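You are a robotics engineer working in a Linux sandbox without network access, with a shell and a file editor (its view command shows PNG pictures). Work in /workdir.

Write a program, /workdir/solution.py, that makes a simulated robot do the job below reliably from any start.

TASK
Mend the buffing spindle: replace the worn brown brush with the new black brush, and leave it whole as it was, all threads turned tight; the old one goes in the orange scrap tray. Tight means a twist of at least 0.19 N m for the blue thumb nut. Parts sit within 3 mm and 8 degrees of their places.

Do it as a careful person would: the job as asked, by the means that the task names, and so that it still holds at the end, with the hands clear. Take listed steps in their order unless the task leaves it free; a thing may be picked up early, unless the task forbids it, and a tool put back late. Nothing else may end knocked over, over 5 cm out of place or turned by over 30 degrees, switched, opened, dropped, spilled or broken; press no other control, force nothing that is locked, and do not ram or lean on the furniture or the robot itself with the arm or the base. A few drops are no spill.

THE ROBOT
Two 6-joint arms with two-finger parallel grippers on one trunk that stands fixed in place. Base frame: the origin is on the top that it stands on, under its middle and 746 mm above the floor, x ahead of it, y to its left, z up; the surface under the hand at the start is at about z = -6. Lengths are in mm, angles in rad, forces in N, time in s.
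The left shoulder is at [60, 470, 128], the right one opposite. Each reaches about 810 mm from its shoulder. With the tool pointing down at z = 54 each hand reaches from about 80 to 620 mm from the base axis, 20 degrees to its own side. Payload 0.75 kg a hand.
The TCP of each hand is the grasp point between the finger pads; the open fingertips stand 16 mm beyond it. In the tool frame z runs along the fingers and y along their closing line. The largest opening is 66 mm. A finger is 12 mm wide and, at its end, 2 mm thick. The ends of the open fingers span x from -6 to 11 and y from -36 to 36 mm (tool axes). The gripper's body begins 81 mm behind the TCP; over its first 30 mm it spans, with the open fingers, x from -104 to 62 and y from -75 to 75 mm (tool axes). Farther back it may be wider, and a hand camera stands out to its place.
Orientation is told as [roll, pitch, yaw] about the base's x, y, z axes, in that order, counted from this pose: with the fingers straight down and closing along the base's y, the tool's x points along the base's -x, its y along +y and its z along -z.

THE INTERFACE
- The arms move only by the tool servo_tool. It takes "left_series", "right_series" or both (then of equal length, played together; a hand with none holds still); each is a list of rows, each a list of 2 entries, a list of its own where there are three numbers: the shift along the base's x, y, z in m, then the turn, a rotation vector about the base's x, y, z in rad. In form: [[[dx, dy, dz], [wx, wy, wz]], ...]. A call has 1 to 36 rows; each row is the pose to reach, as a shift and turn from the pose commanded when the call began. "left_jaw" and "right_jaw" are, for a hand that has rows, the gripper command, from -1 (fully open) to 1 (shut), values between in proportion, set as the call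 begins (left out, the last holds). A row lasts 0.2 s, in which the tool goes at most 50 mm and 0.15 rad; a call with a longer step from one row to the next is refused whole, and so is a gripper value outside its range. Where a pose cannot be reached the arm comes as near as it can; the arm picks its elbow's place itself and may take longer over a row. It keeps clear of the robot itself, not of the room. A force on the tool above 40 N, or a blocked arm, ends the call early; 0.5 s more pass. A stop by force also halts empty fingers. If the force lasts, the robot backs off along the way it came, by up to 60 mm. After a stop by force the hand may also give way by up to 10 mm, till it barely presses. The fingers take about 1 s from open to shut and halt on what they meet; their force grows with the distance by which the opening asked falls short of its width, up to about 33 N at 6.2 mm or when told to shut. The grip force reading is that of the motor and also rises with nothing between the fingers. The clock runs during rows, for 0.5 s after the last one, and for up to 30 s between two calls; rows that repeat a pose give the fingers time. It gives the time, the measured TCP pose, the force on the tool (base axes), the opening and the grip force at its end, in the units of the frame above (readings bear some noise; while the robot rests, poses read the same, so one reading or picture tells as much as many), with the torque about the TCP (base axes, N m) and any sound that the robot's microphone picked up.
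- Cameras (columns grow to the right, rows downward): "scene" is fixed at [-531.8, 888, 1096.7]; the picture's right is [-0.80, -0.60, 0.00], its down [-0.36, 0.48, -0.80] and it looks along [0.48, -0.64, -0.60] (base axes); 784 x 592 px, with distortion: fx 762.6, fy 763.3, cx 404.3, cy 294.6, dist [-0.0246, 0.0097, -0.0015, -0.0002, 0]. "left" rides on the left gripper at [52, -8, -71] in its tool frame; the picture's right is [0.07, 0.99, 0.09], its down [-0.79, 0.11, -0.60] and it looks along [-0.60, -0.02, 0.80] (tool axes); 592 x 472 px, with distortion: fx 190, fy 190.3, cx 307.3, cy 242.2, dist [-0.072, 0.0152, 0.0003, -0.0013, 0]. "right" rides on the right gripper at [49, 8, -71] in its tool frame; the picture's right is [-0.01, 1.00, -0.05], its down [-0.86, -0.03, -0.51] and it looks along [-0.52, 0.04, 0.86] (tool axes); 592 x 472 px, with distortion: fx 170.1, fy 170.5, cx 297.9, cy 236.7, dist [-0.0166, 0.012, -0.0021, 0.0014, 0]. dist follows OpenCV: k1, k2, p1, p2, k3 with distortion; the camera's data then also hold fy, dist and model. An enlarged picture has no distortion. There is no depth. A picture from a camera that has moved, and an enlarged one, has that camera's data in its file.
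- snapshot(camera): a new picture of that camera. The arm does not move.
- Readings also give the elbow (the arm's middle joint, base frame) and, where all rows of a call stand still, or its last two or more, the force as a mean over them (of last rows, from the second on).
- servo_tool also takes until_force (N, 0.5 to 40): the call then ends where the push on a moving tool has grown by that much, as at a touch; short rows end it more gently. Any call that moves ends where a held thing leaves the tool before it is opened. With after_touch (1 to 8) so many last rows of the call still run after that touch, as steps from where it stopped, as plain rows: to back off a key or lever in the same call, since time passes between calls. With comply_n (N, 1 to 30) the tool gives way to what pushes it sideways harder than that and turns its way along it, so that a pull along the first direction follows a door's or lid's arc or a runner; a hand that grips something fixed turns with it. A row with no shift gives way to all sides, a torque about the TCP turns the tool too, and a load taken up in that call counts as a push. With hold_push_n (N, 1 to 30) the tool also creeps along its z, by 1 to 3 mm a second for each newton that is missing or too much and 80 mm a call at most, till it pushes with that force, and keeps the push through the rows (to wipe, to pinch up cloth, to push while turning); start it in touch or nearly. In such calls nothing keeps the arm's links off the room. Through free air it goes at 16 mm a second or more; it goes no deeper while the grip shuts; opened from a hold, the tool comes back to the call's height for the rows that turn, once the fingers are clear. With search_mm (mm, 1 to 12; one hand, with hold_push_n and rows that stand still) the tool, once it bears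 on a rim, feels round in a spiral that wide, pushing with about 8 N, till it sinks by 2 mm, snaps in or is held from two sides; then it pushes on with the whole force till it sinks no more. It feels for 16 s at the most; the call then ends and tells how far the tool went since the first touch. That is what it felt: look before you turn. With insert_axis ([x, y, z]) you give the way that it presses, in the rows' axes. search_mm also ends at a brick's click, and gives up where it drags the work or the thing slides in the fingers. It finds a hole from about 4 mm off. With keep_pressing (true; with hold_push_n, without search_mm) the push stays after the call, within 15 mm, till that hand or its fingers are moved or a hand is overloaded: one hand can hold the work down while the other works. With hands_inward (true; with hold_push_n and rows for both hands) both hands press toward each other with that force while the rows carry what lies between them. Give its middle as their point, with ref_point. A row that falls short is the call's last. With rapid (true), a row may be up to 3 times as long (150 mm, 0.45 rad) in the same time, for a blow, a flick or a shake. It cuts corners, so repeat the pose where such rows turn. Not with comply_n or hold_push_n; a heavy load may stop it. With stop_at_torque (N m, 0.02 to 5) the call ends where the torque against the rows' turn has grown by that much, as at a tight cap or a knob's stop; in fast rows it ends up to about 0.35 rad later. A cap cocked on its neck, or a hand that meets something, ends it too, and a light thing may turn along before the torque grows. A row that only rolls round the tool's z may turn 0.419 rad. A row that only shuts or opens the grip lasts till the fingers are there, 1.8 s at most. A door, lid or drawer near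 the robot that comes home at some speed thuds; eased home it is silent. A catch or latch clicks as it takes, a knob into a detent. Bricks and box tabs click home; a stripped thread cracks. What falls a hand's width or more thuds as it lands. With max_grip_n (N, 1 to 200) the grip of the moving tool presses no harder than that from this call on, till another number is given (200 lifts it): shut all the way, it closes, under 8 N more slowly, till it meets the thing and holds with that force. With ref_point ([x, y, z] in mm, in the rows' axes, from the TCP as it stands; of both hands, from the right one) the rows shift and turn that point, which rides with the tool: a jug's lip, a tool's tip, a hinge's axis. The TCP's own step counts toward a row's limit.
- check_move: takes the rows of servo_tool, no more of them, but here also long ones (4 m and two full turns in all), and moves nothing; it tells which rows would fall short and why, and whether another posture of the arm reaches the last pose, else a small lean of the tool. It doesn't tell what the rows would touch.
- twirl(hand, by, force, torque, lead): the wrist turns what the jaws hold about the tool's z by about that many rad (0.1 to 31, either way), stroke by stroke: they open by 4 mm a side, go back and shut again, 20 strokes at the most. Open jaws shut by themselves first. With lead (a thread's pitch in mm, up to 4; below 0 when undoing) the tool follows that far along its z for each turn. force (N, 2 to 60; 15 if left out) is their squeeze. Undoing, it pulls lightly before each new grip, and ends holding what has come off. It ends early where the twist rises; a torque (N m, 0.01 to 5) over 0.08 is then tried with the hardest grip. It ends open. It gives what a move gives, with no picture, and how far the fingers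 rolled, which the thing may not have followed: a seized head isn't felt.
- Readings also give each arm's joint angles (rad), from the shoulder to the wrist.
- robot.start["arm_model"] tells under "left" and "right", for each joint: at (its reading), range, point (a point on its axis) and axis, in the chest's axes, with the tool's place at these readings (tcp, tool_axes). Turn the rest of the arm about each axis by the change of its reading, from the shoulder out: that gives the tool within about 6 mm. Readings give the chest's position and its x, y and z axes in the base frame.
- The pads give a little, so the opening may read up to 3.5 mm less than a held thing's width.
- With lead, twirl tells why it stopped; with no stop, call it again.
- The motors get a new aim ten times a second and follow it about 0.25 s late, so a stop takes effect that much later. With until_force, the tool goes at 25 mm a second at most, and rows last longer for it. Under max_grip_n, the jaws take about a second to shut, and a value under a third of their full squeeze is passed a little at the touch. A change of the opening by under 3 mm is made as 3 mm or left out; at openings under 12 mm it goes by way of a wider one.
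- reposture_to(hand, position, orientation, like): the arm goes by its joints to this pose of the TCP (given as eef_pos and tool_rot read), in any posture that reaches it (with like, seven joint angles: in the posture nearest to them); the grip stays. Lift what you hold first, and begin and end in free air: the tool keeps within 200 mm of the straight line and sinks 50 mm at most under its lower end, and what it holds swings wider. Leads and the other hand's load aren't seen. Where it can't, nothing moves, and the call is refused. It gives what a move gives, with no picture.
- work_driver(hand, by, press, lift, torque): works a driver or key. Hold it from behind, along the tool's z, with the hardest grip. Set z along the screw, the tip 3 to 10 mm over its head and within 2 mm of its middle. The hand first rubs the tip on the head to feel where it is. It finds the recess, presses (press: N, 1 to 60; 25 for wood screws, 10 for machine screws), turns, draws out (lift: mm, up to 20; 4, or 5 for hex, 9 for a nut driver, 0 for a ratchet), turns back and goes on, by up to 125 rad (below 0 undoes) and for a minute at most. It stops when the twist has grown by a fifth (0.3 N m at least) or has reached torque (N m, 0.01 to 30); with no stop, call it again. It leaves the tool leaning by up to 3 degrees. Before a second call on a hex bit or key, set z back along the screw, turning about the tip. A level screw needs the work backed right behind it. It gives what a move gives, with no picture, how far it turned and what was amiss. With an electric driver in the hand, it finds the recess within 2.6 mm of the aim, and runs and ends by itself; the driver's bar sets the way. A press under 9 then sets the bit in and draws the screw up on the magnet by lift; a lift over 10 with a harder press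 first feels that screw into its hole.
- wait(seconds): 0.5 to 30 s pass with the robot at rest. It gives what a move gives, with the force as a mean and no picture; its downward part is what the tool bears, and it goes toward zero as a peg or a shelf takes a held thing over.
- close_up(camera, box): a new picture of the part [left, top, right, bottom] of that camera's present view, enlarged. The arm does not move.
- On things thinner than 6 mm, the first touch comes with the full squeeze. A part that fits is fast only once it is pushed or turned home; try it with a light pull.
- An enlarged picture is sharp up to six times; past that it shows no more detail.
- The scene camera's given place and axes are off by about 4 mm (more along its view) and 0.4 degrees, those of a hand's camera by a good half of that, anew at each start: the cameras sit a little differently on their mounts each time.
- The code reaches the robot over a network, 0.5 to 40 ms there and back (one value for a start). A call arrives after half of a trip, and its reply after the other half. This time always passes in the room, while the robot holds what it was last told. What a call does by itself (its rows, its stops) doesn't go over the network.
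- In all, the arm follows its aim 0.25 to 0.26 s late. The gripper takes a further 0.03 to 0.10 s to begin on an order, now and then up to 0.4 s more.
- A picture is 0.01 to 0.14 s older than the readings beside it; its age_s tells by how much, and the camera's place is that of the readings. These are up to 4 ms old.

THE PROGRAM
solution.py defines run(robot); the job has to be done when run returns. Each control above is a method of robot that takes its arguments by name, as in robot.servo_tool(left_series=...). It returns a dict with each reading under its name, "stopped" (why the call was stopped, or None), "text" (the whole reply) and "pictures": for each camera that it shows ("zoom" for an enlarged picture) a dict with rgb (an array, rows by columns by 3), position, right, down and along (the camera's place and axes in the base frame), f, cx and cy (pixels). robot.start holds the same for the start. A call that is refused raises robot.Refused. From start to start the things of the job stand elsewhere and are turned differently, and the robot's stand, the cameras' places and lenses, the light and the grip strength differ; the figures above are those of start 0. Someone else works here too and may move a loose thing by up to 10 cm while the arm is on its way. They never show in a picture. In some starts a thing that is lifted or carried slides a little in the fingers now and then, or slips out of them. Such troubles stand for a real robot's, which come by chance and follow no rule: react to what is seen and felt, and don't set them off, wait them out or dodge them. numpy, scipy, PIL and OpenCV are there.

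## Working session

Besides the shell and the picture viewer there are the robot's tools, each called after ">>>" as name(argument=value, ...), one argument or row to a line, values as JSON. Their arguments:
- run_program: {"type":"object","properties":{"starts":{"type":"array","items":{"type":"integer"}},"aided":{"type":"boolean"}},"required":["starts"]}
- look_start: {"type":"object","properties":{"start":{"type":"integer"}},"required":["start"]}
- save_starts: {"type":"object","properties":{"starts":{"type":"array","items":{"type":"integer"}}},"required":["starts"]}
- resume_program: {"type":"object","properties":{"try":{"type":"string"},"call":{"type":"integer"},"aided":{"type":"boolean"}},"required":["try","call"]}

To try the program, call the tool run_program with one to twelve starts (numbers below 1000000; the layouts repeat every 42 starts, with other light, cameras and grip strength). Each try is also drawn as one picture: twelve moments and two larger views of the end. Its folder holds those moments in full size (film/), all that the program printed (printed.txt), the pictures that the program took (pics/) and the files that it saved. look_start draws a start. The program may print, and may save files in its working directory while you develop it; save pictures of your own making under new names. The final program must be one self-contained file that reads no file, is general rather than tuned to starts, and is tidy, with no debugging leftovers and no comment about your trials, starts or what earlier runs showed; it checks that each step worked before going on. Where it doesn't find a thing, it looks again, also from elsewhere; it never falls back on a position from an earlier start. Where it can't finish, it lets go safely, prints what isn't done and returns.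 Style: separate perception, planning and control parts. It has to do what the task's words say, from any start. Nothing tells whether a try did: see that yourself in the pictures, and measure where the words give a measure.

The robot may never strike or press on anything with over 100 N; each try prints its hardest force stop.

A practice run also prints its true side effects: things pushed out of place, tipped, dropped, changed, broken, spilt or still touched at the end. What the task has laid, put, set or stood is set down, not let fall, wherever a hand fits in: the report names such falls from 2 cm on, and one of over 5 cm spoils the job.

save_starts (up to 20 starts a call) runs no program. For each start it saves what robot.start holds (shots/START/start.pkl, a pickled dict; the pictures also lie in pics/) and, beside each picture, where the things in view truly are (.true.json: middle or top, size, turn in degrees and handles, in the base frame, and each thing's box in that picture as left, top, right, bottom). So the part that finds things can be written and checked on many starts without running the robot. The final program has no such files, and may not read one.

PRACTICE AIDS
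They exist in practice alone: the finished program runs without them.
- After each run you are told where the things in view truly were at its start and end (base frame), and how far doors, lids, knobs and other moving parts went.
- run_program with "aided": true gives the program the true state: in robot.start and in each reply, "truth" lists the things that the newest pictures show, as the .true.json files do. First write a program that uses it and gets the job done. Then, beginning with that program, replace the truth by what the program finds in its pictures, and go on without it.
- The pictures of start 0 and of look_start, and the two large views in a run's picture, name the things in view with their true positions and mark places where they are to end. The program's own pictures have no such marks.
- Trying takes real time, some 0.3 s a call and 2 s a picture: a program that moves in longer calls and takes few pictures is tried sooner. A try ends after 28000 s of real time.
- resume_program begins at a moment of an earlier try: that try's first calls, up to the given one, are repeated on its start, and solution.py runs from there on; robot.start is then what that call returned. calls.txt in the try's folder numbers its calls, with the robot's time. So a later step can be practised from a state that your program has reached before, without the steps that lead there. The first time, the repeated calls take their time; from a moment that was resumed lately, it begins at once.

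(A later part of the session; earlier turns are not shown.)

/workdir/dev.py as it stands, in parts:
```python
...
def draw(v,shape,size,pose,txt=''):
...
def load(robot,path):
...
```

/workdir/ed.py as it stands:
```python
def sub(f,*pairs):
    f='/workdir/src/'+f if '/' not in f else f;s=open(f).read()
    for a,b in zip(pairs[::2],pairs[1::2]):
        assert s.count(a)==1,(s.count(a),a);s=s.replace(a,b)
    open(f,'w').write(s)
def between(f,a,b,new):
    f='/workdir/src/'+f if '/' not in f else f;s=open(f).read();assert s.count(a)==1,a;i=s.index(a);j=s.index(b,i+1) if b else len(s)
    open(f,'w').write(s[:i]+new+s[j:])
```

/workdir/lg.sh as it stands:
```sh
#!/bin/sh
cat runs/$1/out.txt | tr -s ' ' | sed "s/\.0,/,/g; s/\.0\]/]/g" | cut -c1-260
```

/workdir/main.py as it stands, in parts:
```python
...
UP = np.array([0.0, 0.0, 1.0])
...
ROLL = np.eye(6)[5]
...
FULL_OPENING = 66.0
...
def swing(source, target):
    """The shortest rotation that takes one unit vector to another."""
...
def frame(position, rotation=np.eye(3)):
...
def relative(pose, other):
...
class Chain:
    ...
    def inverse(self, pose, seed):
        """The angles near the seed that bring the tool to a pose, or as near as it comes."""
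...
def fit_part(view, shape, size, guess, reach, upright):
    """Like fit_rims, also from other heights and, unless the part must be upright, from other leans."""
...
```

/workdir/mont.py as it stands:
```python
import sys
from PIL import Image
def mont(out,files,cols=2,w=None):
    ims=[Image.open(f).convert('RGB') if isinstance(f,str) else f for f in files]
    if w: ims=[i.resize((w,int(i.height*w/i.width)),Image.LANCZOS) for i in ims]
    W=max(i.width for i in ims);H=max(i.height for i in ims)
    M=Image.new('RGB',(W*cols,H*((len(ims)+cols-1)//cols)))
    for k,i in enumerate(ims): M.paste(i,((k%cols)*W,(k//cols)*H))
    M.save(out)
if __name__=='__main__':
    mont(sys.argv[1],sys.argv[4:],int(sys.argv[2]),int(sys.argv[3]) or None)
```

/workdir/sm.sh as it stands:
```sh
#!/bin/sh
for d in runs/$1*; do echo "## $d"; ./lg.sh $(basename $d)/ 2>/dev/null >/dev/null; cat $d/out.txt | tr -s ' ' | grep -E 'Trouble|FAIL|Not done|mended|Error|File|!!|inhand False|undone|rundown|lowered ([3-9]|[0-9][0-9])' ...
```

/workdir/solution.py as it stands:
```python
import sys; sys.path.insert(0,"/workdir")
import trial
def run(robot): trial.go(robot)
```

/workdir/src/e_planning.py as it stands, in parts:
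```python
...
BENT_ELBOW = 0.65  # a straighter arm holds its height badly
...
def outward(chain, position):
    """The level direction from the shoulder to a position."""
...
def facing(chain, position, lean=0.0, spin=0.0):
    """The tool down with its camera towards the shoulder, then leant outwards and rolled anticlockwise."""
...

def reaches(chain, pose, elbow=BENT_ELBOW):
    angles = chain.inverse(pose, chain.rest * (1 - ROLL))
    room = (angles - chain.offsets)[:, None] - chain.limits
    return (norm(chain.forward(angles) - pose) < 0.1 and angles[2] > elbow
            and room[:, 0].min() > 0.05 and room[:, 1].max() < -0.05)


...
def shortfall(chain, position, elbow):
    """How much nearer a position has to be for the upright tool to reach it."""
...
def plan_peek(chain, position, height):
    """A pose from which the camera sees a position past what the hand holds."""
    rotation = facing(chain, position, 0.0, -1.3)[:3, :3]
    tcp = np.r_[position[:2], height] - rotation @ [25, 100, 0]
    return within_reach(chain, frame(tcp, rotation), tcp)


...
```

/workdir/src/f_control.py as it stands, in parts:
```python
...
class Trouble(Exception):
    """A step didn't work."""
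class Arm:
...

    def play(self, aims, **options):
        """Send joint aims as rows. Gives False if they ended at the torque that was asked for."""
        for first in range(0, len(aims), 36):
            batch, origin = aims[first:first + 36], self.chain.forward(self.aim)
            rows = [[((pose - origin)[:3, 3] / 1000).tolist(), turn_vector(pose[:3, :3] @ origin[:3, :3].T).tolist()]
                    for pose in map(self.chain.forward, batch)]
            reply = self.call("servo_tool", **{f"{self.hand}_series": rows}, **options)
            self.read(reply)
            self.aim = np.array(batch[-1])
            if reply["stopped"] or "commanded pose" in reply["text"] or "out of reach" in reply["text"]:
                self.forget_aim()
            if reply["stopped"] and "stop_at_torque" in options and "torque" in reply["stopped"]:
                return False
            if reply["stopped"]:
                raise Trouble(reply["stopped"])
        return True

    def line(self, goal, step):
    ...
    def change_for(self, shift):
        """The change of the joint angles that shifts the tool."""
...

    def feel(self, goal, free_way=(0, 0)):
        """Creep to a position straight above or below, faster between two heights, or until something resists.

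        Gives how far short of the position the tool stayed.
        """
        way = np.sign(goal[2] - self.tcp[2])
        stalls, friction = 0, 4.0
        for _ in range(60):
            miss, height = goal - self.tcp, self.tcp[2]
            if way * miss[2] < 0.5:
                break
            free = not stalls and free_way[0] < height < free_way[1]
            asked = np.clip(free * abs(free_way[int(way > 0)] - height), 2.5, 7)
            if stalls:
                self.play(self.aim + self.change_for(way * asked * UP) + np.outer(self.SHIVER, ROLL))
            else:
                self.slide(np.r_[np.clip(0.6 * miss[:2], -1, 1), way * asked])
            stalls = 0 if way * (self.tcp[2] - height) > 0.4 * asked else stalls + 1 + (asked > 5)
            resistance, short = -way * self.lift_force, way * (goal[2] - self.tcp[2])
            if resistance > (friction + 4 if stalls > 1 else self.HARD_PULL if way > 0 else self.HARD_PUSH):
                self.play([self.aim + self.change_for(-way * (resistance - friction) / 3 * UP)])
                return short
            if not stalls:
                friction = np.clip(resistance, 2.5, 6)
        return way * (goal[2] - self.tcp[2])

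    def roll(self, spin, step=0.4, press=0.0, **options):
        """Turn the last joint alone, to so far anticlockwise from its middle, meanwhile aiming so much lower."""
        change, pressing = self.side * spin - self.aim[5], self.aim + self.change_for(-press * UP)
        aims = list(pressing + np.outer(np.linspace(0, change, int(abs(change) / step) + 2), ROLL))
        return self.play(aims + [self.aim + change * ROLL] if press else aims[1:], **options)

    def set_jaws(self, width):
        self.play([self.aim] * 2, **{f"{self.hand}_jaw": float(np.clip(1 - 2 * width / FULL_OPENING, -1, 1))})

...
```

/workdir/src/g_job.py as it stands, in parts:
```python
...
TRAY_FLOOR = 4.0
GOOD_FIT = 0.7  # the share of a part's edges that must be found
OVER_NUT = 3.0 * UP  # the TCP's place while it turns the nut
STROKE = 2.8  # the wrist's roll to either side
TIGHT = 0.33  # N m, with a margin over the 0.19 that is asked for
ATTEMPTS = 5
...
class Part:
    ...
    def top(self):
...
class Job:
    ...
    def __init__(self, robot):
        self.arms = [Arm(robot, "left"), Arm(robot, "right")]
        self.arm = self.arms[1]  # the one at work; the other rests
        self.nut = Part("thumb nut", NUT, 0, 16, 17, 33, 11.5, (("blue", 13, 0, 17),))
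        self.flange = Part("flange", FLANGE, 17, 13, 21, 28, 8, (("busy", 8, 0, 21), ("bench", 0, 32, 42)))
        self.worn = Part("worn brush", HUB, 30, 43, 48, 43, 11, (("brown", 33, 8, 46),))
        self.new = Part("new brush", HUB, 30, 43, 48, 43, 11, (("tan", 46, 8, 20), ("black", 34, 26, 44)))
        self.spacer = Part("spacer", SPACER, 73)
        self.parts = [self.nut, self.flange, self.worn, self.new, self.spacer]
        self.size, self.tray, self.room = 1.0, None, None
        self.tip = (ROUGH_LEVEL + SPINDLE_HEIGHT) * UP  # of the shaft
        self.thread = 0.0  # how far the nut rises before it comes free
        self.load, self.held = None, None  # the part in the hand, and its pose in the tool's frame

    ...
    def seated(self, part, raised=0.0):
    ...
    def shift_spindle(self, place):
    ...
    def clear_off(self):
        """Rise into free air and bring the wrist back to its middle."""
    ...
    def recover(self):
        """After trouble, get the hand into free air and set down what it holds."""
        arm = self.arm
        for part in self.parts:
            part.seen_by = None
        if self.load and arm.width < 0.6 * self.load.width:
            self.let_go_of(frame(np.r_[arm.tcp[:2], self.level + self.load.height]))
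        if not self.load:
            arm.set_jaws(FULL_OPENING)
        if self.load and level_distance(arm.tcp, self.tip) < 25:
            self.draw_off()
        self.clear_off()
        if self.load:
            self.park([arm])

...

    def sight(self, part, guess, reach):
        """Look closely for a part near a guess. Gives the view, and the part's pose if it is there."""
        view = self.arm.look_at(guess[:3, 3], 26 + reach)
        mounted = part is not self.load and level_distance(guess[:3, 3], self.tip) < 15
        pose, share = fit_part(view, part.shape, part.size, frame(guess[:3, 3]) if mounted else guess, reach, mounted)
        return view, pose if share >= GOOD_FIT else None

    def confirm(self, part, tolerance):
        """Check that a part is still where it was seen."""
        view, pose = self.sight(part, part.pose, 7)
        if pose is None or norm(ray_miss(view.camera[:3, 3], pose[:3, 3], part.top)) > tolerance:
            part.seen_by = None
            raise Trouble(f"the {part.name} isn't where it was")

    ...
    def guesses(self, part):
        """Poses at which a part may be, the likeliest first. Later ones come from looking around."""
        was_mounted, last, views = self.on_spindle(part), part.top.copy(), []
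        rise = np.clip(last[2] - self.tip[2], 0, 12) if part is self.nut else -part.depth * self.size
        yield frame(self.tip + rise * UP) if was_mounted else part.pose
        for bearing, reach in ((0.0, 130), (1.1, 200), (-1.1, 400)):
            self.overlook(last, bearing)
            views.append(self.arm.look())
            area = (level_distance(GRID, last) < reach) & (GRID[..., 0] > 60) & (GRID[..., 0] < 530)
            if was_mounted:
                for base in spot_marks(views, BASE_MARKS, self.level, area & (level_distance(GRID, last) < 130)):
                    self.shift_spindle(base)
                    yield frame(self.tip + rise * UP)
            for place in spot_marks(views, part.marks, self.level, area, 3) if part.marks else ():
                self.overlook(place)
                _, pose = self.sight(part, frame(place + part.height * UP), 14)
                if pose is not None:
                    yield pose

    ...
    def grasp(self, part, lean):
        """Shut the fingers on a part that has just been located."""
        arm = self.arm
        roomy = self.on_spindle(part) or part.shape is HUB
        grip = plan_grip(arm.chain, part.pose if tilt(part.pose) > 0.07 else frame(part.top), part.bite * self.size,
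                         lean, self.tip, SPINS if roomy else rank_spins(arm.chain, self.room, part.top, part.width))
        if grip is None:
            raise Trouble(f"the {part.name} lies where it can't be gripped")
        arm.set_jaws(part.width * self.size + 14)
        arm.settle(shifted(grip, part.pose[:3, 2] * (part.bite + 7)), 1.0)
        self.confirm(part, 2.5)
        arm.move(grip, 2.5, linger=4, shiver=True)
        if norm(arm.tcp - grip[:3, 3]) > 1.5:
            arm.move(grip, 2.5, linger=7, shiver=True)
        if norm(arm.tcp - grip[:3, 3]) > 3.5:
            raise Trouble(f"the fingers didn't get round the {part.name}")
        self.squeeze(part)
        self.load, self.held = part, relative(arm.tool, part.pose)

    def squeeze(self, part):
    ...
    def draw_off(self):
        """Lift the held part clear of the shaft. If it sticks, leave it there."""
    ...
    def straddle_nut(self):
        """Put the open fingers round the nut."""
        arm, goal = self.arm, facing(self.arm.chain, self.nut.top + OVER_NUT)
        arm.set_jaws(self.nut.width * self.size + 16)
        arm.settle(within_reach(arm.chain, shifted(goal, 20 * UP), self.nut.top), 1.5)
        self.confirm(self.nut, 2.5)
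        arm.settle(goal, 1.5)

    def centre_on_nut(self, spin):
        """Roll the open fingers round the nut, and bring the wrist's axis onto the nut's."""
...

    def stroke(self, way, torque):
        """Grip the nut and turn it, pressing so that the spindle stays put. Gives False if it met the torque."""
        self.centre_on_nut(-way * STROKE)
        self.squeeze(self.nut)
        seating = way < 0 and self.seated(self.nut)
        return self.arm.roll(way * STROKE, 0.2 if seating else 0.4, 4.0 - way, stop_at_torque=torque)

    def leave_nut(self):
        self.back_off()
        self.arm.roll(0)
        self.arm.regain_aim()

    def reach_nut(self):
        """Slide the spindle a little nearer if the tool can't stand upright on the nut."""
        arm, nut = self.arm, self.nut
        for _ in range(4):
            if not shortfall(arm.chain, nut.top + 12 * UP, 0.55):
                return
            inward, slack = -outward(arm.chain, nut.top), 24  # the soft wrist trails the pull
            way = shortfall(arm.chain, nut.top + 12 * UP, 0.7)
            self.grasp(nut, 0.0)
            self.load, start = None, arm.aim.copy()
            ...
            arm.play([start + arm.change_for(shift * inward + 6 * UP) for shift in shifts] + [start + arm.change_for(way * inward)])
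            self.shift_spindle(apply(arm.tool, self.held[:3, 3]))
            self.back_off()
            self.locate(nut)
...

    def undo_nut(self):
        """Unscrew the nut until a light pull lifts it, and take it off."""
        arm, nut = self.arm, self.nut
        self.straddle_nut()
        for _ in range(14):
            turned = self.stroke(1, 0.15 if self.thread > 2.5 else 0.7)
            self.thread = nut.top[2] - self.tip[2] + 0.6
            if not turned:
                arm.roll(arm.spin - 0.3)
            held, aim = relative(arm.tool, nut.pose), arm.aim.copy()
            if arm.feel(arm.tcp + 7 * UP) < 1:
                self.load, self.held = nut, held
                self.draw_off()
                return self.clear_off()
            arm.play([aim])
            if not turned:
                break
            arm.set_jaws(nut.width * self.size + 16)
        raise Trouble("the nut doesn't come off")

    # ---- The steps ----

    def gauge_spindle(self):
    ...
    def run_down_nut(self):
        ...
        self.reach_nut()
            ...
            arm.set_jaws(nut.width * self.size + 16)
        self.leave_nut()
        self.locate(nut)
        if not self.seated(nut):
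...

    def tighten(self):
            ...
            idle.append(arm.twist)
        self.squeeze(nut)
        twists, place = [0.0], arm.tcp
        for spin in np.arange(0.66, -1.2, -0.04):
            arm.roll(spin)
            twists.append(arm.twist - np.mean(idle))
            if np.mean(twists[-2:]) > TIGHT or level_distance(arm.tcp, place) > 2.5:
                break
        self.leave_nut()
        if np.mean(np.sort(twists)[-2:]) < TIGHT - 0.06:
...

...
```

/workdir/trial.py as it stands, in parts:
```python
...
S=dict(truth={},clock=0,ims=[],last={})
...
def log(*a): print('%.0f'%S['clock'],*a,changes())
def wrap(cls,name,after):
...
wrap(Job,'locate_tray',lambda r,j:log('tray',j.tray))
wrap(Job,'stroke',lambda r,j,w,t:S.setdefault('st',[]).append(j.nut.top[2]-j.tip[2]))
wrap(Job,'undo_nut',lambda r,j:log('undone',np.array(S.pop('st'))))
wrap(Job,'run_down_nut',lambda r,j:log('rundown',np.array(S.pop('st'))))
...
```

```bash
cd /workdir && cat > dt.sh <<'E'
#!/bin/sh
awk -v a=$2 -v b=$3 '$2>=a && $2<=b' runs/$1/detail.txt | tr -s ' ' | sed -E "s/\[ /[/g; s/ \]/]/g; s/ [a-z_<]+\/([a-z_]+\/[a-z_]+) / \1 /; s/ (${4:-fl|worn|new})\([^)]*\)//g" | cut -c1-200
E
stat -c '%y %n' solution.py runs/030_start39/out.txt runs/030_start6/out.txt; ./dt.sh 030_start26 128 176; ./dt.sh 030_start17 262 290
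```

```text
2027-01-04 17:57:31.535137923 +0000 solution.py
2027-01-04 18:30:55.482004789 +0000 runs/030_start39/out.txt
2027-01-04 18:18:51.917974270 +0000 runs/030_start6/out.txt
61 128 stradd/settle [401. 120.7 135.9] [-0. 0.] q-0.0 lag [-2 31 63 -1 -64 -3] F [3 -4 -1] M-0.04 w49.0
62 130 centre/roll [400.1 120.7 136.5] [-0.2 0.] q-2.8 lag [1 29 8 2 3 -2771] F [-1 0 -3] M0.05 w49.0
64 133 centre/settle [401.6 119.6 136.5] [0.2 -0.1] q-2.8 lag [2 30 6 -2 -3 -7] F [-1 2 -1] M-0.01 w49.0
65 135 centre/settle [401.8 119.9 135.2] [0.3 -0.2] q-2.8 lag [-1 21 12 1 -5 8] F [5 -5 1] M-0.01 w49.0
66 137 centre/settle [400.6 120.5 136.8] [-0.1 0.1] q-2.8 lag [0 21 1 1 9 -3] F [-2 3 -1] M-0.02 w49.0
67 138 squeez/set_ja [400.2 120. 136.9] [-0. 0.] q-2.8 lag [0 13 7 -1 -2 -1] F [-2 2 0] M0.01 w32.2
68 142 stroke/roll [400.5 120.3 137.4] [0.2 0.1] q2.8 lag [0 11 8 -3 -3 5572] F [-4 5 1] M-0.05 w32.0 nut(396,124,130 t0 y-102)
69 144 feel/slide [400.4 120.3 137.4] [0.1 0.2] q2.8 lag [1 13 5 -4 1 -6] F [4 -5 1] M-0.04 w32.0 nut(396,124,130 t0 y-101)
70 146 undo_n/feel [400.4 120.4 137.4] [-0. 0.2] q2.8 lag [0 17 12 -2 -6 -9] F [3 -2 0] M-0.08 w32.0
71 147 undo_n/feel [398.8 120.7 137.7] [-0.6 0.7] q2.8 lag [1 24 8 -2 4 -9] F [-8 7 -11] M-0.07 w32.0 nut(394,124,130 t0 y-101) SP(394,124,67 t0 y-63)
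72 148 undo_n/feel [398.7 120.6 137.7] [-0.6 0.8] q2.8 lag [2 25 14 -3 -2 -6] F [-4 3 -7] M-0.03 w32.0
73 148 remove/undo_n [398.7 120.7 137.5] [-0.4 0.7] q2.8 lag [2 22 13 -3 -1 -4] F [2 -2 8] M-0.05 w32.0
74 150 undo_n/set_ja [398.7 120.9 137.6] [-0.6 0.7] q2.8 lag [1 17 -2 -1 18 -5] F [-4 4 -2] M-0.04 w49.0
75 154 centre/roll [399. 119.9 133.4] [-0.3 0.4] q-2.8 lag [2 17 11 -2 -3 -5594] F [-2 2 -2] M-0.02 w49.0
77 156 centre/settle [399.2 119.7 138.] [0.1 -0.2] q-2.8 lag [1 7 13 0 -7 -4] F [8 -8 1] M0.04 w49.0
78 158 centre/settle [398.4 120.6 137.] [-0.2 -0.] q-2.8 lag [1 30 9 1 0 0] F [6 -6 0] M-0.01 w49.0
79 159 squeez/set_ja [398.1 120.2 135.7] [-0. -0.1] q-2.8 lag [2 29 12 0 -9 0] F [4 -4 -1] M-0.04 w31.3
80 163 stroke/roll [398.5 120.6 136.7] [0.2 -0.2] q2.8 lag [2 27 12 -1 -10 5581] F [2 -3 -2] M-0.07 w30.8 nut(394,124,131 t0 y-138)
81 165 feel/slide [395.5 121.6 137.] [-0.5 0.4] q2.8 lag [4 28 10 1 7 -5] F [-6 6 -8] M-0.03 w30.6 nut(390,125,131 t0 y-137) SP(390,125,68 t0 y-67)
82 166 undo_n/feel [394.5 122.4 137.1] [-0.7 0.6] q2.8 lag [4 28 17 1 5 -8] F [-7 6 -9] M-0.05 w30.6 nut(389,126,131 t0 y-136) SP(390,126,68 t0 y-69)
83 167 undo_n/feel [394.6 122.5 137.1] [-0.7 0.7] q2.8 lag [4 30 23 0 -2 -5] F [-1 1 -8] M-0.03 w30.4 nut(390,126,131 t0 y-136)
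84 168 remove/undo_n [394.9 122.4 136.9] [-0.7 0.5] q2.8 lag [4 28 20 1 0 -5] F [3 -2 0] M-0.04 w30.4 SP(390,126,67 t0 y-69)
85 169 undo_n/set_ja [395.8 121.5 136.8] [-0.4 0.3] q2.8 lag [4 27 11 1 4 0] F [2 -1 -1] M-0.02 w49.5
86 172 centre/roll [396.6 121.2 136.8] [-0.4 0.2] q-2.8 lag [3 28 9 1 3 -5590] F [1 -2 -2] M-0.01 w49.5
88 174 centre/settle [397.4 121.9 138.] [0.1 -0.] q-2.8 lag [2 22 16 -3 -6 -3] F [6 -6 -1] M0.02 w49.5
140 262 centre/settle [234.3 -114.3 152.2] [0. 0.1] q2.8 lag [-3 17 7 0 -2 -15] F [5 7 0] M-0.01 w50.5
141 263 squeez/set_ja [234.2 -114.4 152.] [0. 0.3] q2.8 lag [0 21 8 -1 -6 -4] F [1 1 0] M0.04 w33.1
142 267 stroke/roll [233.9 -115. 152.3] [0.1 0.3] q-2.8 lag [0 19 10 -2 -5 -5578] F [0 2 0] M0.05 w33.1 nut(230,-116,142 t0 y-60)
143 269 feel/slide [234.1 -115.1 152.3] [-0.1 0.3] q-2.8 lag [-2 19 9 0 -3 -3] F [2 5 -1] M0.01 w33.1 nut(230,-116,142 t0 y-59)
144 270 undo_n/feel [233.8 -115.2 154.3] [-0.1 0.1] q-2.8 lag [0 21 9 -1 -2 -2] F [1 2 -6] M-0.04 w33.1 nut(230,-116,144 t0 y-59)
145 272 feel/slide [233.9 -115.2 157.3] [-0.3 0.1] q-2.8 lag [-2 22 6 2 2 -5] F [2 3 -2] M0.04 w33.1 nut(230,-116,147 t1 y-59)
146 274 feel/slide [233.9 -115.2 160.2] [-0.3 -0.1] q-2.8 lag [-1 23 3 1 7 -5] F [0 -2 -4] M-0.02 w33.1 nut(230,-116,150 t1 y-59)
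147 275 feel/slide [233.7 -116.1 161.9] [-0.3 -0.] q-2.8 lag [-3 20 10 2 2 -8] F [2 4 -2] M-0.02 w33.1 nut(230,-117,152 t1 y-59)
148 277 feel/slide [233.6 -116.5 163.4] [-0.4 -0.4] q-2.8 lag [-2 24 8 1 7 -5] F [0 0 -4] M0.04 w33.1 nut(230,-118,153 t1 y-59)
149 279 feel/slide [234.1 -115.7 167.8] [-0.4 -0.4] q-2.8 lag [-3 23 2 0 11 -7] F [-1 -2 -4] M-0.02 w33.1 nut(230,-117,158 t1 y-59)
150 281 clear_/rise_t [235.1 -113.9 201.3] [14.1 29.2] q-2.8 lag [-4 -344 438 4 -670 -10] F [3 6 2] M-0.01 w33.1 nut(234,-110,193 t35 y-54)
151 283 clear_/roll [235. -114.3 201.7] [14.2 29.5] q-0.0 lag [-4 18 3 4 3 2789] F [3 7 1] M0.01 w33.1 nut(233,-110,193 t35 y143)
152 285 travel/rise_t [352.5 -2.5 179.5] [4.3 6.3] q-0.1 lag [-101 893 -1254 -11 860 -68] F [-7 -12 -6] M0.01 w33.1 nut(350,-3,169 t8 y138)
153 287 go/travel [357.3 -0. 61.7] [0.5 0.2] q-0.1 lag [-4 149 149 0 -152 -11] F [-1 0 2] M0.01 w33.1 nut(354,-2,51 t1 y138)
155 289 feel/slide [357.4 -0.6 55.2] [0.5 0.2] q-0.1 lag [1 0 39 -2 -30 -8] F [-1 -2 1] M0.00 w33.1 nut(354,-2,45 t1 y139)
```

```bash
cd /workdir && for s in 26 17; do ./lg.sh 030_start$s | grep -B3 -A3 'missed'; done; ./lg.sh 030_start30 | grep -B4 -A1 "isn't where" | cut -c1-150; ./lg.sh 030_start6 | grep -B2 -A2 FAIL;  ./lg.sh 030_start39 | sed -n 4,32p | cut -c1-170
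```

```text
333 released 
333 == 3 taking off the flange call 181 
343 measure l flange [377.9 130.8 116.6] d [-0.1 0. 1.3] t0.3 k0.992 miss0.0 
Trouble in taking off the flange: the fingers missed the flange
363 measure l flange [378.4 130.9 116.3] d [ 0.6 0.1 -0.4] t0.4 k1.003 miss-0.0 
380 grasp [0.5 0.8 7.7] lean 0.00 w26.7 
397 taken [379.5 129.2 162. ] F -1.0 fl(373,133,152 t0)
602 measure r new brush [ 233.7 -115.1 113.2] d [-0.6 -0.5 0.5] t0.2 k1.000 miss-0.5 
602 == 6 mounting the flange call 346 
612 measure r flange [ 389.9 -174.6 13. ] d [-0.6 -4.7 0.5] t0.0 k1.005 miss-0.1 
Trouble in mounting the flange: the fingers missed the flange
637 measure r new brush [ 233.9 -115.2 112.5] d [ 0.1 -0.1 -0.7] t0.2 k1.003 miss-0.0 fl(389,-174,5 t0)
647 measure r flange [ 393.2 -172.6 13.2] d [3.2 2. 0.2] t0.2 k0.996 miss0.1 
659 grasp [-0.2 -0. 5.9] lean 0.00 w25.8 
510 measure l new brush [359.4 329.7 54.1] d [-3.1 -2.8 16.1] t1.1 k0.997 miss-0.1 
522 grasp [ 1. -0. 4.3] lean 0.00 w42.5 
525 taken [357.7 331.3 80.1] F -5.1 new(358,332,53 t2)
533 lowfit #30 0.65 [-1. 1.2 1.8] new(157,205,189 t1)
Trouble in mounting the new brush: the spacer isn't where it was
539 inhand True [1. 0.1 3.9] [-2. 0.7] 0.92 new(191,-13,66 t1)
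--
575 measure l new brush [187. -8.3 44.5] d [-0.6 0. 0.2] t0.2 k0.998 miss0.2 
589 grasp [ 0.7 -0.2 3.6] lean 0.00 w42.5 
592 taken [185.9 -5.8 65.1] F -4.7 new(188,-5,38 t1)
598 lowfit #37 0.65 [-3.8 4.7 10.1] new(157,203,195 t1)
Trouble in mounting the new brush: the spacer isn't where it was
604 inhand True [1. 0. 3.5] [-1. 0.2] 0.89 new(190,-10,65 t0)
396 released 
409 lowfit #17 0.27 [ 5.6 15.1 5.5] worn(161,-16,19 t0)
411 measure r worn brush FAIL [140.2 -87.5 36.4] k1.005 miss0.1 
416 lowfit #18 0.69 [-1.1 4.9 1.4] 
418 lowfit #19 0.47 [11.2 1. -1. ] 
119 measure r thumb nut [385.1 -0.8 141. ] d [0.1 1.7 4. ] t0.3 k0.972 miss0.6 
119 == 2 taking off the nut call 56 
131 grasp [-1.1 0.1 7.3] lean 0.20 w32.0 
144 lowfit #3 0.51 [ 16.7 -12.3 -13. ] nut(382,2,132 t0) fl(382,2,115 t0) worn(382,2,87 t0) SP(382,2,69 t0 y-123)
145 measure r thumb nut FAIL [364.9 -25. 141. ] k0.972 miss0.6 
157 measure r thumb nut [382.9 0.5 140.9] d [ 0.4 0.5 -0.2] t0.2 k1.008 miss0.2 
167 grasp [-0.7 0.4 6.3] lean 0.20 w32.0 
179 lowfit #7 0.46 [ 6.5 -15. -1.5] nut(378,4,132 t0) fl(378,4,115 t0) worn(378,4,87 t0) SP(378,4,69 t0 y-119)
181 measure r thumb nut FAIL [362.3 -22.4 141. ] k1.008 miss0.2 
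192 measure r thumb nut [379.1 2.5 141.2] d [1.6 0. 0.2] t0.1 k0.995 miss0.4 
204 grasp [-0.4 0.1 5.7] lean 0.15 w30.3 
217 lowfit #11 0.46 [16.5 18.2 7. ] nut(371,3,132 t0) fl(372,2,115 t0) worn(371,2,87 t0) SP(371,3,69 t0 y-113)
218 measure r thumb nut FAIL [357.8 -23.3 141.2] k0.995 miss0.4 
229 measure r thumb nut [372.2 1.2 140.4] d [-0.3 -1.3 -0.8] t0.2 k0.998 miss0.0 
Trouble in taking off the nut: the fingers didn't get round the thumb nut
250 measure r thumb nut [372.9 1.1 141.7] d [ 0.7 -0. 0.6] t0.1 k1.003 miss-0.2 
258 grasp [-1. -0.1 4.9] lean 0.15 w29.9 
270 lowfit #18 0.52 [13.8 15.3 3.6] nut(370,0,132 t0) fl(370,0,115 t0) worn(370,-1,87 t0) SP(370,0,69 t0 y-114)
272 measure r thumb nut FAIL [358.8 -20.9 141.7] k1.003 miss-0.2 
283 measure r thumb nut [371.4 -2. 140.8] d [ 1.4 0.5 -0.8] t0.0 k1.000 miss-0.2 
294 grasp [-1.3 -0. 3.2] lean 0.15 w29.6 
309 measure r thumb nut [368.9 -5.6 141.8] d [10.3 15.2 0.8] t0.4 k0.997 miss0.2 nut(368,-4,132 t0) fl(368,-4,115 t0) worn(367,-4,87 t0) SP(368,-4,69 t0 y-114)
321 grasp [ 0.4 -0.2 6.2] lean 0.11 w29.6 
335 measure r thumb nut [364.8 -10.2 140.9] d [ 6.6 11.4 -1. ] t0.1 k1.004 miss0.2 nut(364,-9,132 t0) fl(364,-9,115 t0) worn(364,-9,87 t0) SP(364,-9,69 t0 y-113)
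413 unsettled [-0.8 0.8 -2.6] nut(361,-13,135 t0) fl(361,-13,115 t0) worn(361,-13,87 t0) SP(361,-13,69 t0 y-112)
501 undone [-0.1 0.9 2. 3.2 4. ] nut(326,-65,170 t10) fl(360,-15,115 t0) SP(360,-15,69 t0 y-114)
505 inhand True [-1.5 0. 4.8] [-6.8 1.5] 0.98 nut(228,-93,60 t7)
522 lowered -2.1 [ 219.4 -101.5 21. ] F [1, 7, 12, 15, 10] nut(219,-101,9 t8)
525 released nut(219,-103,7 t0)
```

```bash
cd /workdir && ./dt.sh 030_start26 344 357 'nut|worn|new'; ./dt.sh 030_start17 613 626 'nut|worn|new'; ./dt.sh 030_start39 131 142; ./lg.sh 030_start39 | sed -n '/== 8/,$p' | cut -c1-200;./dt.sh 030_start39 990 1085 | grep -E 'stroke/|squeez'; python - <<'E'
from dev import *
ims=[]
for f in ['030_start30/low30','030_start30/low37','030_start6/low18','030_start6/low19']:
    v,sh,sz,g,re,up=pickle.load(open(f'runs/{f}.pkl','rb'));p,q=fit_part(v,sh,sz,g,re,up);ims.append(draw(v,sh,sz,p,'%.2f'%q))
mont('v/m.jpg',[i.resize((444,354)) for i in ims],4)
E
```

```text
190 344 grasp/set_ja [378.4 127.8 164.] [-0.1 -0.1] q0.0 lag [0 10 6 0 1 2] F [-1 1 1] M-0.01 w41.6
191 346 grasp/settle [378.2 130.5 140.7] [0.2 0.] q-0.0 lag [-1 10 85 -5 -80 -25] F [-4 5 -1] M-0.01 w41.6
193 349 take/grasp [377.6 131.2 122.5] [-0.2 0.2] q-0.0 lag [0 23 45 0 -45 1] F [-1 0 2] M0.03 w41.6
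194 351 take/grasp [377.8 131. 122.5] [-0.2 0.1] q-0.0 lag [1 4 6 -1 0 1] F [4 -4 0] M0.00 w41.6
195 352 squeez/set_ja [378. 130.8 122.5] [-0.1 -0.] q-0.0 lag [1 17 9 -1 -3 0] F [4 -5 2] M-0.02 w39.6
196 354 recove/set_ja [377.9 131. 122.5] [-0.2 0.1] q-0.0 lag [1 17 8 -1 -1 0] F [-2 2 -2] M-0.02 w65.5
197 356 clear_/rise_t [378.4 131.6 180.] [-0.7 0.7] q-0.0 lag [-1 5 -166 -1 200 -4] F [1 -1 -3] M0.00 w65.5
198 357 clear_/roll [378.3 131.3 181.9] [-0.5 0.5] q-0.0 lag [0 30 11 -1 -2 22] F [4 -4 -1] M0.01 w65.5
355 613 grasp/set_ja [393.9 -167.1 62.4] [0.1 0.2] q0.0 lag [-3 9 4 0 0 3] F [-2 -2 1] M-0.03 w42.9
356 616 grasp/settle [389.9 -174. 34.9] [0.1 0.] q-0.1 lag [-7 26 77 -3 -88 -92] F [-1 0 2] M0.00 w42.9
358 618 take/grasp [389.6 -174.8 19.3] [-0.3 -0.2] q-0.1 lag [-3 34 17 1 -35 0] F [0 -1 1] M0.01 w42.9
359 621 take/grasp [390. -174.9 18.4] [-0.2 -0.1] q-0.1 lag [-3 9 5 1 -6 -4] F [5 5 -2] M-0.04 w42.9 fl(385,-176,5 t0 y-132)
360 622 squeez/set_ja [389.3 -175.6 18.2] [-0.3 -0.3] q-0.1 lag [-2 29 3 -1 2 -5] F [3 2 0] M0.01 w38.0 fl(389,-174,5 t0 y-116)
361 623 recove/set_ja [389.6 -175.5 18.2] [-0.2 -0.2] q-0.1 lag [-3 29 4 -1 0 -7] F [5 5 -2] M-0.04 w66.1
63 131 squeez/set_ja [383.8 -2.9 148.] [6.4 9.2] q-0.1 lag [-2 34 6 -1 3 -5] F [-1 0 0] M0.02 w32.0
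64 138 remove/reach_ [363.5 -27.2 157.8] [6.9 9.9] q-0.0 lag [4 -123 244 -2 -92 6] F [-3 -1 -5] M0.01 w31.6 nut(365,-22,142 t12 y153) SP(373,-11,80 t12 y-123)
65 139 back_o/set_ja [364. -26.4 157.9] [7.1 10.1] q-0.0 lag [4 14 10 -2 -1 6] F [0 0 1] M-0.03 w46.6 nut(382,2,132 t0 y154) SP(382,2,69 t0 y-123)
66 141 back_o/rise_t [364.5 -27.6 186.] [7. 10.] q-0.0 lag [2 14 -85 -3 96 0] F [-6 -8 -2] M0.04 w46.6
67 142 go/travel [365.2 -26.1 182.8] [1.3 1.9] q-0.0 lag [1 199 -323 1 316 -1] F [-8 -12 -4] M0.00 w46.6
1011 == 8 running the nut down call 608 
1139 lowfit #79 0.57 [ 7.8 -4.9 -4.4] nut(354,16,142 t18) fl(355,12,128 t18) new(356,3,102 t18) SP(356,-2,84 t18 y-141)
Trouble in running the nut down: the nut isn't between the fingers
1150 measure r thumb nut [362.9 -27.1 139.4] d [ 1.4 -11.4 -0.5] t0.1 k1.001 miss-0.0 nut(362,-26,130 t0) fl(362,-25,115 t0) new(362,-25,87 t0) SP(362,-26,69 t0 y-137)
1170 lowfit #84 0.50 [-2.8 -6.2 -0.6] nut(364,9,143 t21) fl(364,4,129 t21) new(364,-6,103 t21) SP(363,-12,86 t21 y-55)
Trouble in running the nut down: the nut isn't between the fingers
1182 measure r thumb nut [362.1 -41.8 139.7] d [ -0.7 -14.4 -0.3] t0.5 k0.996 miss0.1 nut(361,-40,130 t0) fl(362,-41,115 t0) new(362,-41,87 t0) SP(361,-40,69 t0 y-56)
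1230 !! right [362.4 -50.3 142.3] stopped in row 3 (right hand): the torque grew by the amount asked; the commanded pose is now the measured one nut(360,-50,130 t0) fl(360,-49,115 t0) new(360,-50,87 t
1235 leave [-7, -1, 2, 30, -3, 17, 4, -25] 
1242 measure r thumb nut [360.8 -51.4 139.1] d [-1.6 0.4 -0.9] t0.2 k1.004 miss-0.2 
1242 rundown [ 5.5 4.4 3.5 1.2 1.1 0.3 -0.8 -1.4 -1.5 -1.7 -1.4 -1.6] 
1242 == 9 tightening the nut call 730 
1261 leave [0, 0, 1, 22, 14, 21, 32, 44] 
1261 == 10 clearing the hand call 749 
The spindle is mended.
615 1020 squeez/set_ja [361.4 -15.8 148.1] [0.1 -0.] q-2.8 lag [0 22 -5 -3 4 3] F [5 7 6] M0.04 w32.0
616 1024 stroke/roll [361.4 -15.8 147.1] [0.2 0.1] q2.8 lag [0 17 7 -3 -7 5594] F [0 -3 1] M0.04 w32.0 nut(360,-15,136 t0 y-148)
620 1030 squeez/set_ja [361.6 -15.9 149.6] [-0.1 -0.] q-2.8 lag [-1 25 -16 0 13 4] F [5 8 10] M-0.05 w32.0 nut(360,-15,135 t0 y-148)
621 1034 stroke/roll [361.5 -15.6 148.1] [0.1 -0.1] q2.8 lag [0 23 -9 -3 5 5591] F [-6 -10 0] M0.05 w32.0 nut(360,-15,134 t0 y-108)
625 1040 squeez/set_ja [361.3 -15.9 146.3] [-0.1 -0.2] q-2.8 lag [-1 24 -4 -1 4 5] F [-3 -5 -1] M-0.02 w32.0
626 1043 stroke/roll [361.2 -15.9 145.] [0. -0.2] q2.8 lag [0 22 5 -2 -4 5597] F [-5 -11 -1] M0.03 w32.0 nut(360,-15,133 t0 y-69)
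632 1053 squeez/set_ja [360.7 -16.2 146.4] [0.3 0.4] q-2.8 lag [0 18 -1 -2 2 1] F [3 5 4] M-0.01 w30.9
633 1060 stroke/roll [360.8 -16.7 144.6] [0.5 0.3] q2.8 lag [1 14 12 -5 -8 5592] F [-6 -10 0] M0.07 w30.6 nut(360,-15,132 t0 y-32)
638 1068 squeez/set_ja [360.6 -16.6 140.6] [-0.1 -0.3] q-2.8 lag [1 16 10 -2 -4 1] F [-1 -2 1] M-0.01 w29.6
639 1075 stroke/roll [360.8 -16.9 139.7] [-0.3 -0.3] q2.8 lag [-1 17 11 1 -5 5594] F [-6 -10 0] M0.07 w29.6 nut(360,-15,131 t0 y7)
```

View /workdir/v/m.jpg

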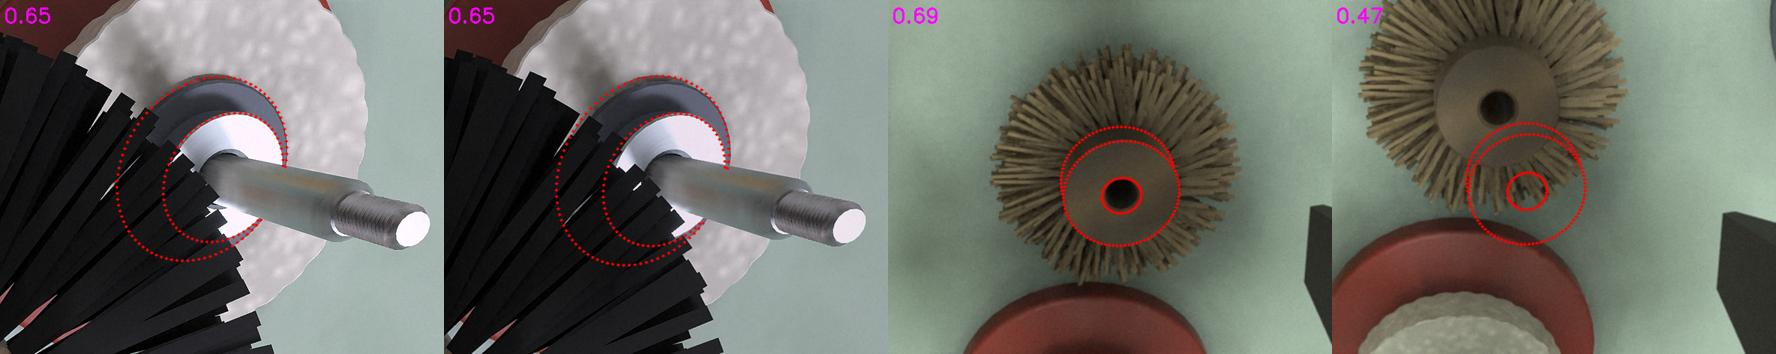

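```bash
cd /workdir && ./dt.sh 030_start39 1080 1262 | grep -E 'stroke/|squeez|tighte/roll' | sed -E 's/lag \[[^]]*\]//'; for s in 5 24 41 30 17 6 26; do grep -E 'torque grew|leave' runs/030_start$s/out.txt | sed -E 's/.*stopped in (row [0-9]+).*measured one/\1/; s/ (fl|new|nut)\([^)]*\)//g' | tr '\n' ' '; echo; done
```

```text
646 1088 squeez/set_ja [360.5 -16.8 144.1] [-0. 0.1] q-2.8  F [-4 -6 0] M0.01 w30.3 nut(360,-15,131 t0 y8)
647 1094 stroke/roll [361.1 -16.9 142.5] [0.3 0.2] q2.8  F [-8 -13 -1] M0.06 w29.9 nut(360,-15,130 t0 y50)
653 1104 squeez/set_ja [361. -16.2 143.6] [0.1 0.] q-2.8  F [-4 -8 0] M-0.03 w30.6
654 1111 stroke/roll [361.8 -15.4 142.7] [0.1 -0.3] q2.7  F [-7 -13 1] M0.54 w29.9 nut(361,-14,130 t0 y104) SP(361,-14,69 t0 y137)
663 1128 squeez/set_ja [361.5 -15.3 141.5] [0. -0.2] q-2.8  F [0 0 2] M0.03 w29.9
664 1134 stroke/roll [365.1 -18.4 141.3] [0.3 -0.3] q2.7  F [-4 -13 0] M0.47 w28.9 nut(361,-28,130 t0 y-171) SP(361,-28,69 t0 y-137)
683 1159 squeez/set_ja [362.9 -27.3 141.2] [-0.3 0.] q-2.8  F [1 2 1] M0.00 w29.9
684 1166 stroke/roll [366.7 -32.4 141.2] [0.1 -0.3] q2.8  F [-6 -13 -8] M0.25 w28.6 nut(362,-42,130 t0 y-88) SP(362,-42,69 t0 y-54)
704 1193 squeez/set_ja [361.6 -42.3 141.4] [0. 0.1] q-2.8  F [5 7 0] M0.01 w30.9
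705 1200 stroke/roll [363.6 -44.9 141.5] [0.3 -0.] q2.8  F [-4 -7 -6] M0.30 w30.3 nut(363,-44,130 t0 y-32) SP(363,-44,69 t0 y1)
712 1212 squeez/set_ja [363.2 -45.7 141.5] [0. 0.] q-2.8  F [5 9 1] M-0.02 w29.9
713 1219 stroke/roll [363.7 -48.3 141.8] [0.1 0.1] q2.8  F [-7 -12 -8] M0.17 w31.3 nut(362,-50,130 t0 y20) SP(362,-50,69 t0 y54)
719 1229 squeez/set_ja [362.3 -51.5 141.8] [0.2 0.1] q-2.8  F [7 10 1] M0.06 w31.3
720 1230 stroke/roll [362.4 -50.3 142.3] [0.6 0.8] q-2.8  F [-1 0 0] M-0.25 w30.6 nut(360,-50,130 t0 y17) SP(360,-50,69 t0 y50)
738 1252 tighte/roll [361.1 -51.3 141.7] [-0. 0.1] q-0.9  F [7 9 2] M0.00 w48.6
739 1253 tighte/roll [361.2 -51.2 141.3] [0. 0.1] q-0.8  F [8 9 2] M0.00 w48.6
740 1253 tighte/roll [361.2 -51.3 141.3] [0.1 0.] q-0.7  F [3 3 -2] M0.01 w48.6
741 1254 squeez/set_ja [360.7 -51.1 141.4] [-0.1 0.1] q-0.7  F [-4 -5 -6] M0.01 w30.9
742 1255 tighte/roll [360.5 -51.1 141.3] [-0. 0.1] q-0.7  F [7 9 2] M0.22 w30.6 SP(360,-50,69 t0 y51)
743 1256 tighte/roll [360.6 -50.7 141.3] [0. 0.2] q-0.6  F [7 10 2] M0.14 w30.3
744 1257 tighte/roll [360.6 -50.8 141.3] [0.1 0.1] q-0.6  F [0 -1 1] M0.21 w29.9
745 1257 tighte/roll [360.5 -51.2 141.4] [-0. 0.] q-0.6  F [-4 -7 -4] M0.32 w29.9 nut(360,-50,130 t0 y16) SP(360,-50,69 t0 y50)
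746 1258 tighte/roll [360.5 -51.1 141.4] [0.1 0.] q-0.6  F [6 7 0] M0.44 w29.9
row 29 SP(387,58,62 t0 y-148) 849 leave [-3, 5, -1, 3, -4, -1, 1, -26]  877 leave [-2, 2, 3, -3, 27, 30, 37, 38]  
row 6 843 leave [0, 3, -1, 2, 0, 1, -1, -25]  877 leave [0, 0, 2, 22, 28, 33, 33, 36]  
row 13 827 leave [-2, 5, 4, 5, 0, 2, 1, -25]  860 leave [-1, -1, 2, 3, 23, 26, 33, 39]  
row 12 968 leave [5, 3, 4, 3, 6, 4, -1, -28]  993 leave [4, 3, 4, 2, 28, 36, 36, 38]  
row 14 883 leave [1, 4, 0, 6, -3, 8, 3, -30]  908 leave [2, 0, -2, -3, 0, 13, 30, 34]  
row 13 816 leave [0, 4, 0, 6, 3, 6, -1, -28]  846 leave [0, 3, -1, -1, 24, 27, 33, 35]  
row 7 SP(375,138,67 t0 y-91) 999 leave [-1, 7, 0, 7, 3, 5, -3, -25]  1032 leave [-1, 1, 2, 4, 26, 31, 36, 41]  
```

```bash
cd /workdir && cat > slips.py <<'E'
import sys,glob,re,numpy as np
for d in sorted(sum([glob.glob(f'runs/{a}*') for a in sys.argv[1:]],[])):
    out=[];g=None
    for l in open(d+'/out.txt'):
        m=re.match(r'(\d+) (grasp|inhand \w+) \[([^\]]*)\]',l)
        if m:
            v=np.array(m[3].split(),float)
            if m[2]=='grasp': g=v
            else:
                if g is not None: out.append('%.0f'%(v-g)[2]+('(x%.0f t%s)'%((v-g)[0],m[1]) if abs(v-g).max()>2.5 else ''));g=None
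    print(d[5:],' '.join(out))
E
python slips.py 023 030; for s in 5 24 41 30 17 6 26 39; do grep -o 'lowered [-0-9.]*' runs/030_start$s/out.txt | cut -d' ' -f2 | tr '\n' ' '; echo; done
```

```text
023_start0 1 1(x-3 t323) -0 -1 1 0
023_start32 -0 0(x-3 t272) 0 -1 3(x-1 t528) 1(x-1 t628)
023_start39 
023_start7 1 8(x-2 t320) -1 3(x-1 t453) 0 0 -0
030_start17 -0 -0 -0 -0 0 1
030_start24 -0 -1 -0 -0 0(x4 t627) 0
030_start26 -0 -1 -0 -0 -2 0
030_start30 0 0 0 -0 -0 0 0 0
030_start39 -1 1 6(x2 t642) 0 3(x-1 t886) 1
030_start41 1 -0 6(x1 t452) 1 0 1
030_start5 0 1 0 -0 -0 2
030_start6 0 -0 -0 0 -1 1
-2.1 -3.3 -1.7 -1.7 1.1 -0.4 1.3 
0.1 1.1 -0.2 1.7 0.5 -0.2 -1.2 
-1.2 -0.6 0.8 -0.5 1.0 0.2 -0.5 
-0.3 0.4 0.4 1.8 1.7 1.4 1.0 -0.4 -0.7 
1.6 1.2 1.2 2.2 -0.4 0.7 -0.6 
-0.4 1.5 -1.1 0.6 1.4 1.3 -0.2 
4.6 5.1 4.0 3.5 1.2 2.1 6.9 -1.6 
-2.1 -2.3 -1.1 4.7 -0.7 -1.6 -0.2 
```

```bash
cd /workdir && python - <<'E'
from ed import *
between('f_control.py','    def roll(self','    def set_jaws','''    def roll(self, spin):
        """Turn the last joint alone, to so far anticlockwise from its middle."""
        change = self.side * spin - self.aim[5]
        self.play(self.aim + np.outer(np.linspace(0, change, int(abs(change) / 0.4) + 2)[1:], ROLL))

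''')
between('f_control.py','    def play(self','        for first','''    def play(self, aims, **options):
        """Send joint aims as rows."""
''')
sub('f_control.py','''            if reply["stopped"] and "stop_at_torque" in options and "torque" in reply["stopped"]:
                return False
''','','''                raise Trouble(reply["stopped"])
        return True
''','''                raise Trouble(reply["stopped"])
''','''    def feel(self''','''    def nudge(self, shift):
        """Shift the aim alone, to press or to ease off."""
        self.play([self.aim + self.change_for(shift)])

    def feel(self''',"self.play([self.aim + self.change_for(-way * (resistance - friction) / 3 * UP)])","self.nudge(-way * (resistance - friction) / 3 * UP)")
between('e_planning.py','def reaches(','    room =','''def reaches(chain, pose, elbow=BENT_ELBOW):
    """Whether the arm brings the TCP and the tool's axis to those of a pose."""
    unrolled = facing(chain, pose[:3, 3])[:3, :3]
    pose = frame(pose[:3, 3], swing(-UP, pose[:3, 2]) @ unrolled)
    angles = chain.inverse(pose, chain.rest * (1 - ROLL))
''')
sub('e_planning.py',"[25, 100, 0]","[25, 125, 0]")
J='g_job.py'
between(J,'    def stroke(','    def leave_nut','''    def stroke(self, way, step, torque):
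        """Turn the gripped nut, pressing so that the spindle stays put. Gives False if the twist rose by a torque."""
        arm, press, twists = self.arm, (3.5 - 1.5 * way) * UP, [0.03]
        arm.nudge(-press)
        while way * arm.spin < STROKE - 0.1 and twists[-1] < np.percentile(twists, 30) + torque:
            arm.roll(np.clip(arm.spin + way * step, -STROKE, STROKE))
            twists.append(-way * arm.twist)
        arm.nudge(press)
        return twists[-1] < np.percentile(twists, 30) + torque

    def tug(self):
        """Pull lightly on the gripped nut. Gives whether it is off its thread."""
        arm, aim = self.arm, self.arm.aim.copy()
        held = relative(arm.tool, self.nut.pose)
        if arm.feel(arm.tcp + 7 * UP) > 1:
            arm.play([aim])
            return False
        self.load, self.held = self.nut, held
        return True

''')
between(J,"            inward, slack =","            self.shift_spindle(apply",'''            shift = -outward(arm.chain, nut.top) * shortfall(arm.chain, nut.top + 12 * UP, 0.68)
            self.grasp(nut, 0.0)
            self.load = None
            corners = [0 * UP, 16 * UP, shift + 26 * UP, shift]  # the soft arm takes weight off the base
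            arm.play([arm.aim + arm.change_for(point) for leg in zip(corners, corners[1:]) for point in np.linspace(*leg, 12)])
''')
between(J,'    def undo_nut','    # ---- The steps','''    def undo_nut(self):
        """Unscrew the nut until it stops rising and a light pull lifts it, and take it off."""
        arm, nut, rises = self.arm, self.nut, []
        self.straddle_nut()
        for _ in range(16):
            self.centre_on_nut(-STROKE)
            self.squeeze(nut)
            self.thread = nut.top[2] - self.tip[2]
            if len(rises) > 1 and self.thread < np.mean(rises[-2:]) + STROKE_LEAD and self.tug():
                break
            rises.append(self.thread)
            if not self.stroke(1, 0.7, 0.12 if self.thread > 2.5 else 0.6):  # a free nut may jam on the tip
                arm.roll(arm.spin - 0.3)
                if self.tug():
                    break
            arm.set_jaws(FULL_OPENING)
        else:
            raise Trouble("the nut doesn't come off")
        self.draw_off()
        self.clear_off()

''')
between(J,"        for _ in range(14):\n            if not self.stroke(-1","        self.leave_nut()\n        self.locate",'''        for _ in range(14):
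            self.centre_on_nut(STROKE)
            self.squeeze(nut)
            if not self.stroke(-1, 0.3 if self.seated(nut) else 0.7, 0.1):
                if not self.seated(nut):  # it has jammed
                    arm.roll(arm.spin + 0.3)
                break
            arm.set_jaws(FULL_OPENING)
''')
between(J,"        self.squeeze(nut)\n        twists, place","        self.leave_nut()\n        if np.mean",'''        self.squeeze(nut)
        arm.nudge(-5 * UP)
        twists = [0.0]
        while arm.spin > -1.2 and np.mean(twists[-2:]) < TIGHT and np.sum(np.array(twists) > 0.2) < 9:
            arm.roll(arm.spin - 0.04)
            twists.append(arm.twist - np.mean(idle))
        arm.nudge(5 * UP)
''')
sub(J,"TIGHT = 0.33","STROKE_LEAD = 1.25 * STROKE / np.pi  # how far a stroke takes the nut along its thread\nTIGHT = 0.33",
"        arm.set_jaws(self.nut.width * self.size + 16)\n","        arm.set_jaws(FULL_OPENING)\n",
'17, 33, 11.5,','17, 33, 12.5,','21, 28, 8,','21, 28, 9,','43, 48, 43, 11, (("brown"','43, 48, 43, 11.5, (("brown"','43, 48, 43, 11, (("tan"','43, 48, 43, 11.5, (("tan"',
"        arm.set_jaws(part.width * self.size + 14)\n","        arm.set_jaws(part.width * self.size + (8 if part is self.flange else 14))  # within the flange's rim\n",
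'''    def sight(self, part, guess, reach):''','''    def sight(self, part, guess, reach, enough=GOOD_FIT):''',"share >= GOOD_FIT","share >= enough",
"frame(place + part.height * UP), 14)","frame(place + part.height * UP), 14, FAIR_FIT)",
"view, pose = self.sight(part, part.pose, 7)","view, pose = self.sight(part, part.pose, 7, FAIR_FIT)",
"GOOD_FIT = 0.7  # the share","GOOD_FIT, FAIR_FIT = 0.7, 0.6  # the share")
sub('/workdir/trial.py',"lambda r,j,w,t:S.setdefault('st',[]).append(j.nut.top[2]-j.tip[2])","lambda r,j,*a:(S.setdefault('st',[]).append(j.nut.top[2]-j.tip[2]),r or log('  twist stop',S['tw'][-3:]))",
"wrap(Job,'undo_nut'","wrap(Job,'tug',lambda r,j:S['st'].append(99))\nwrap(Job,'undo_nut'")
E
./build.sh && python -c "import trial" && sed -i "s/undone|rundown|/undone|twist stop|/" sm.sh
```

```text
(no output)
```

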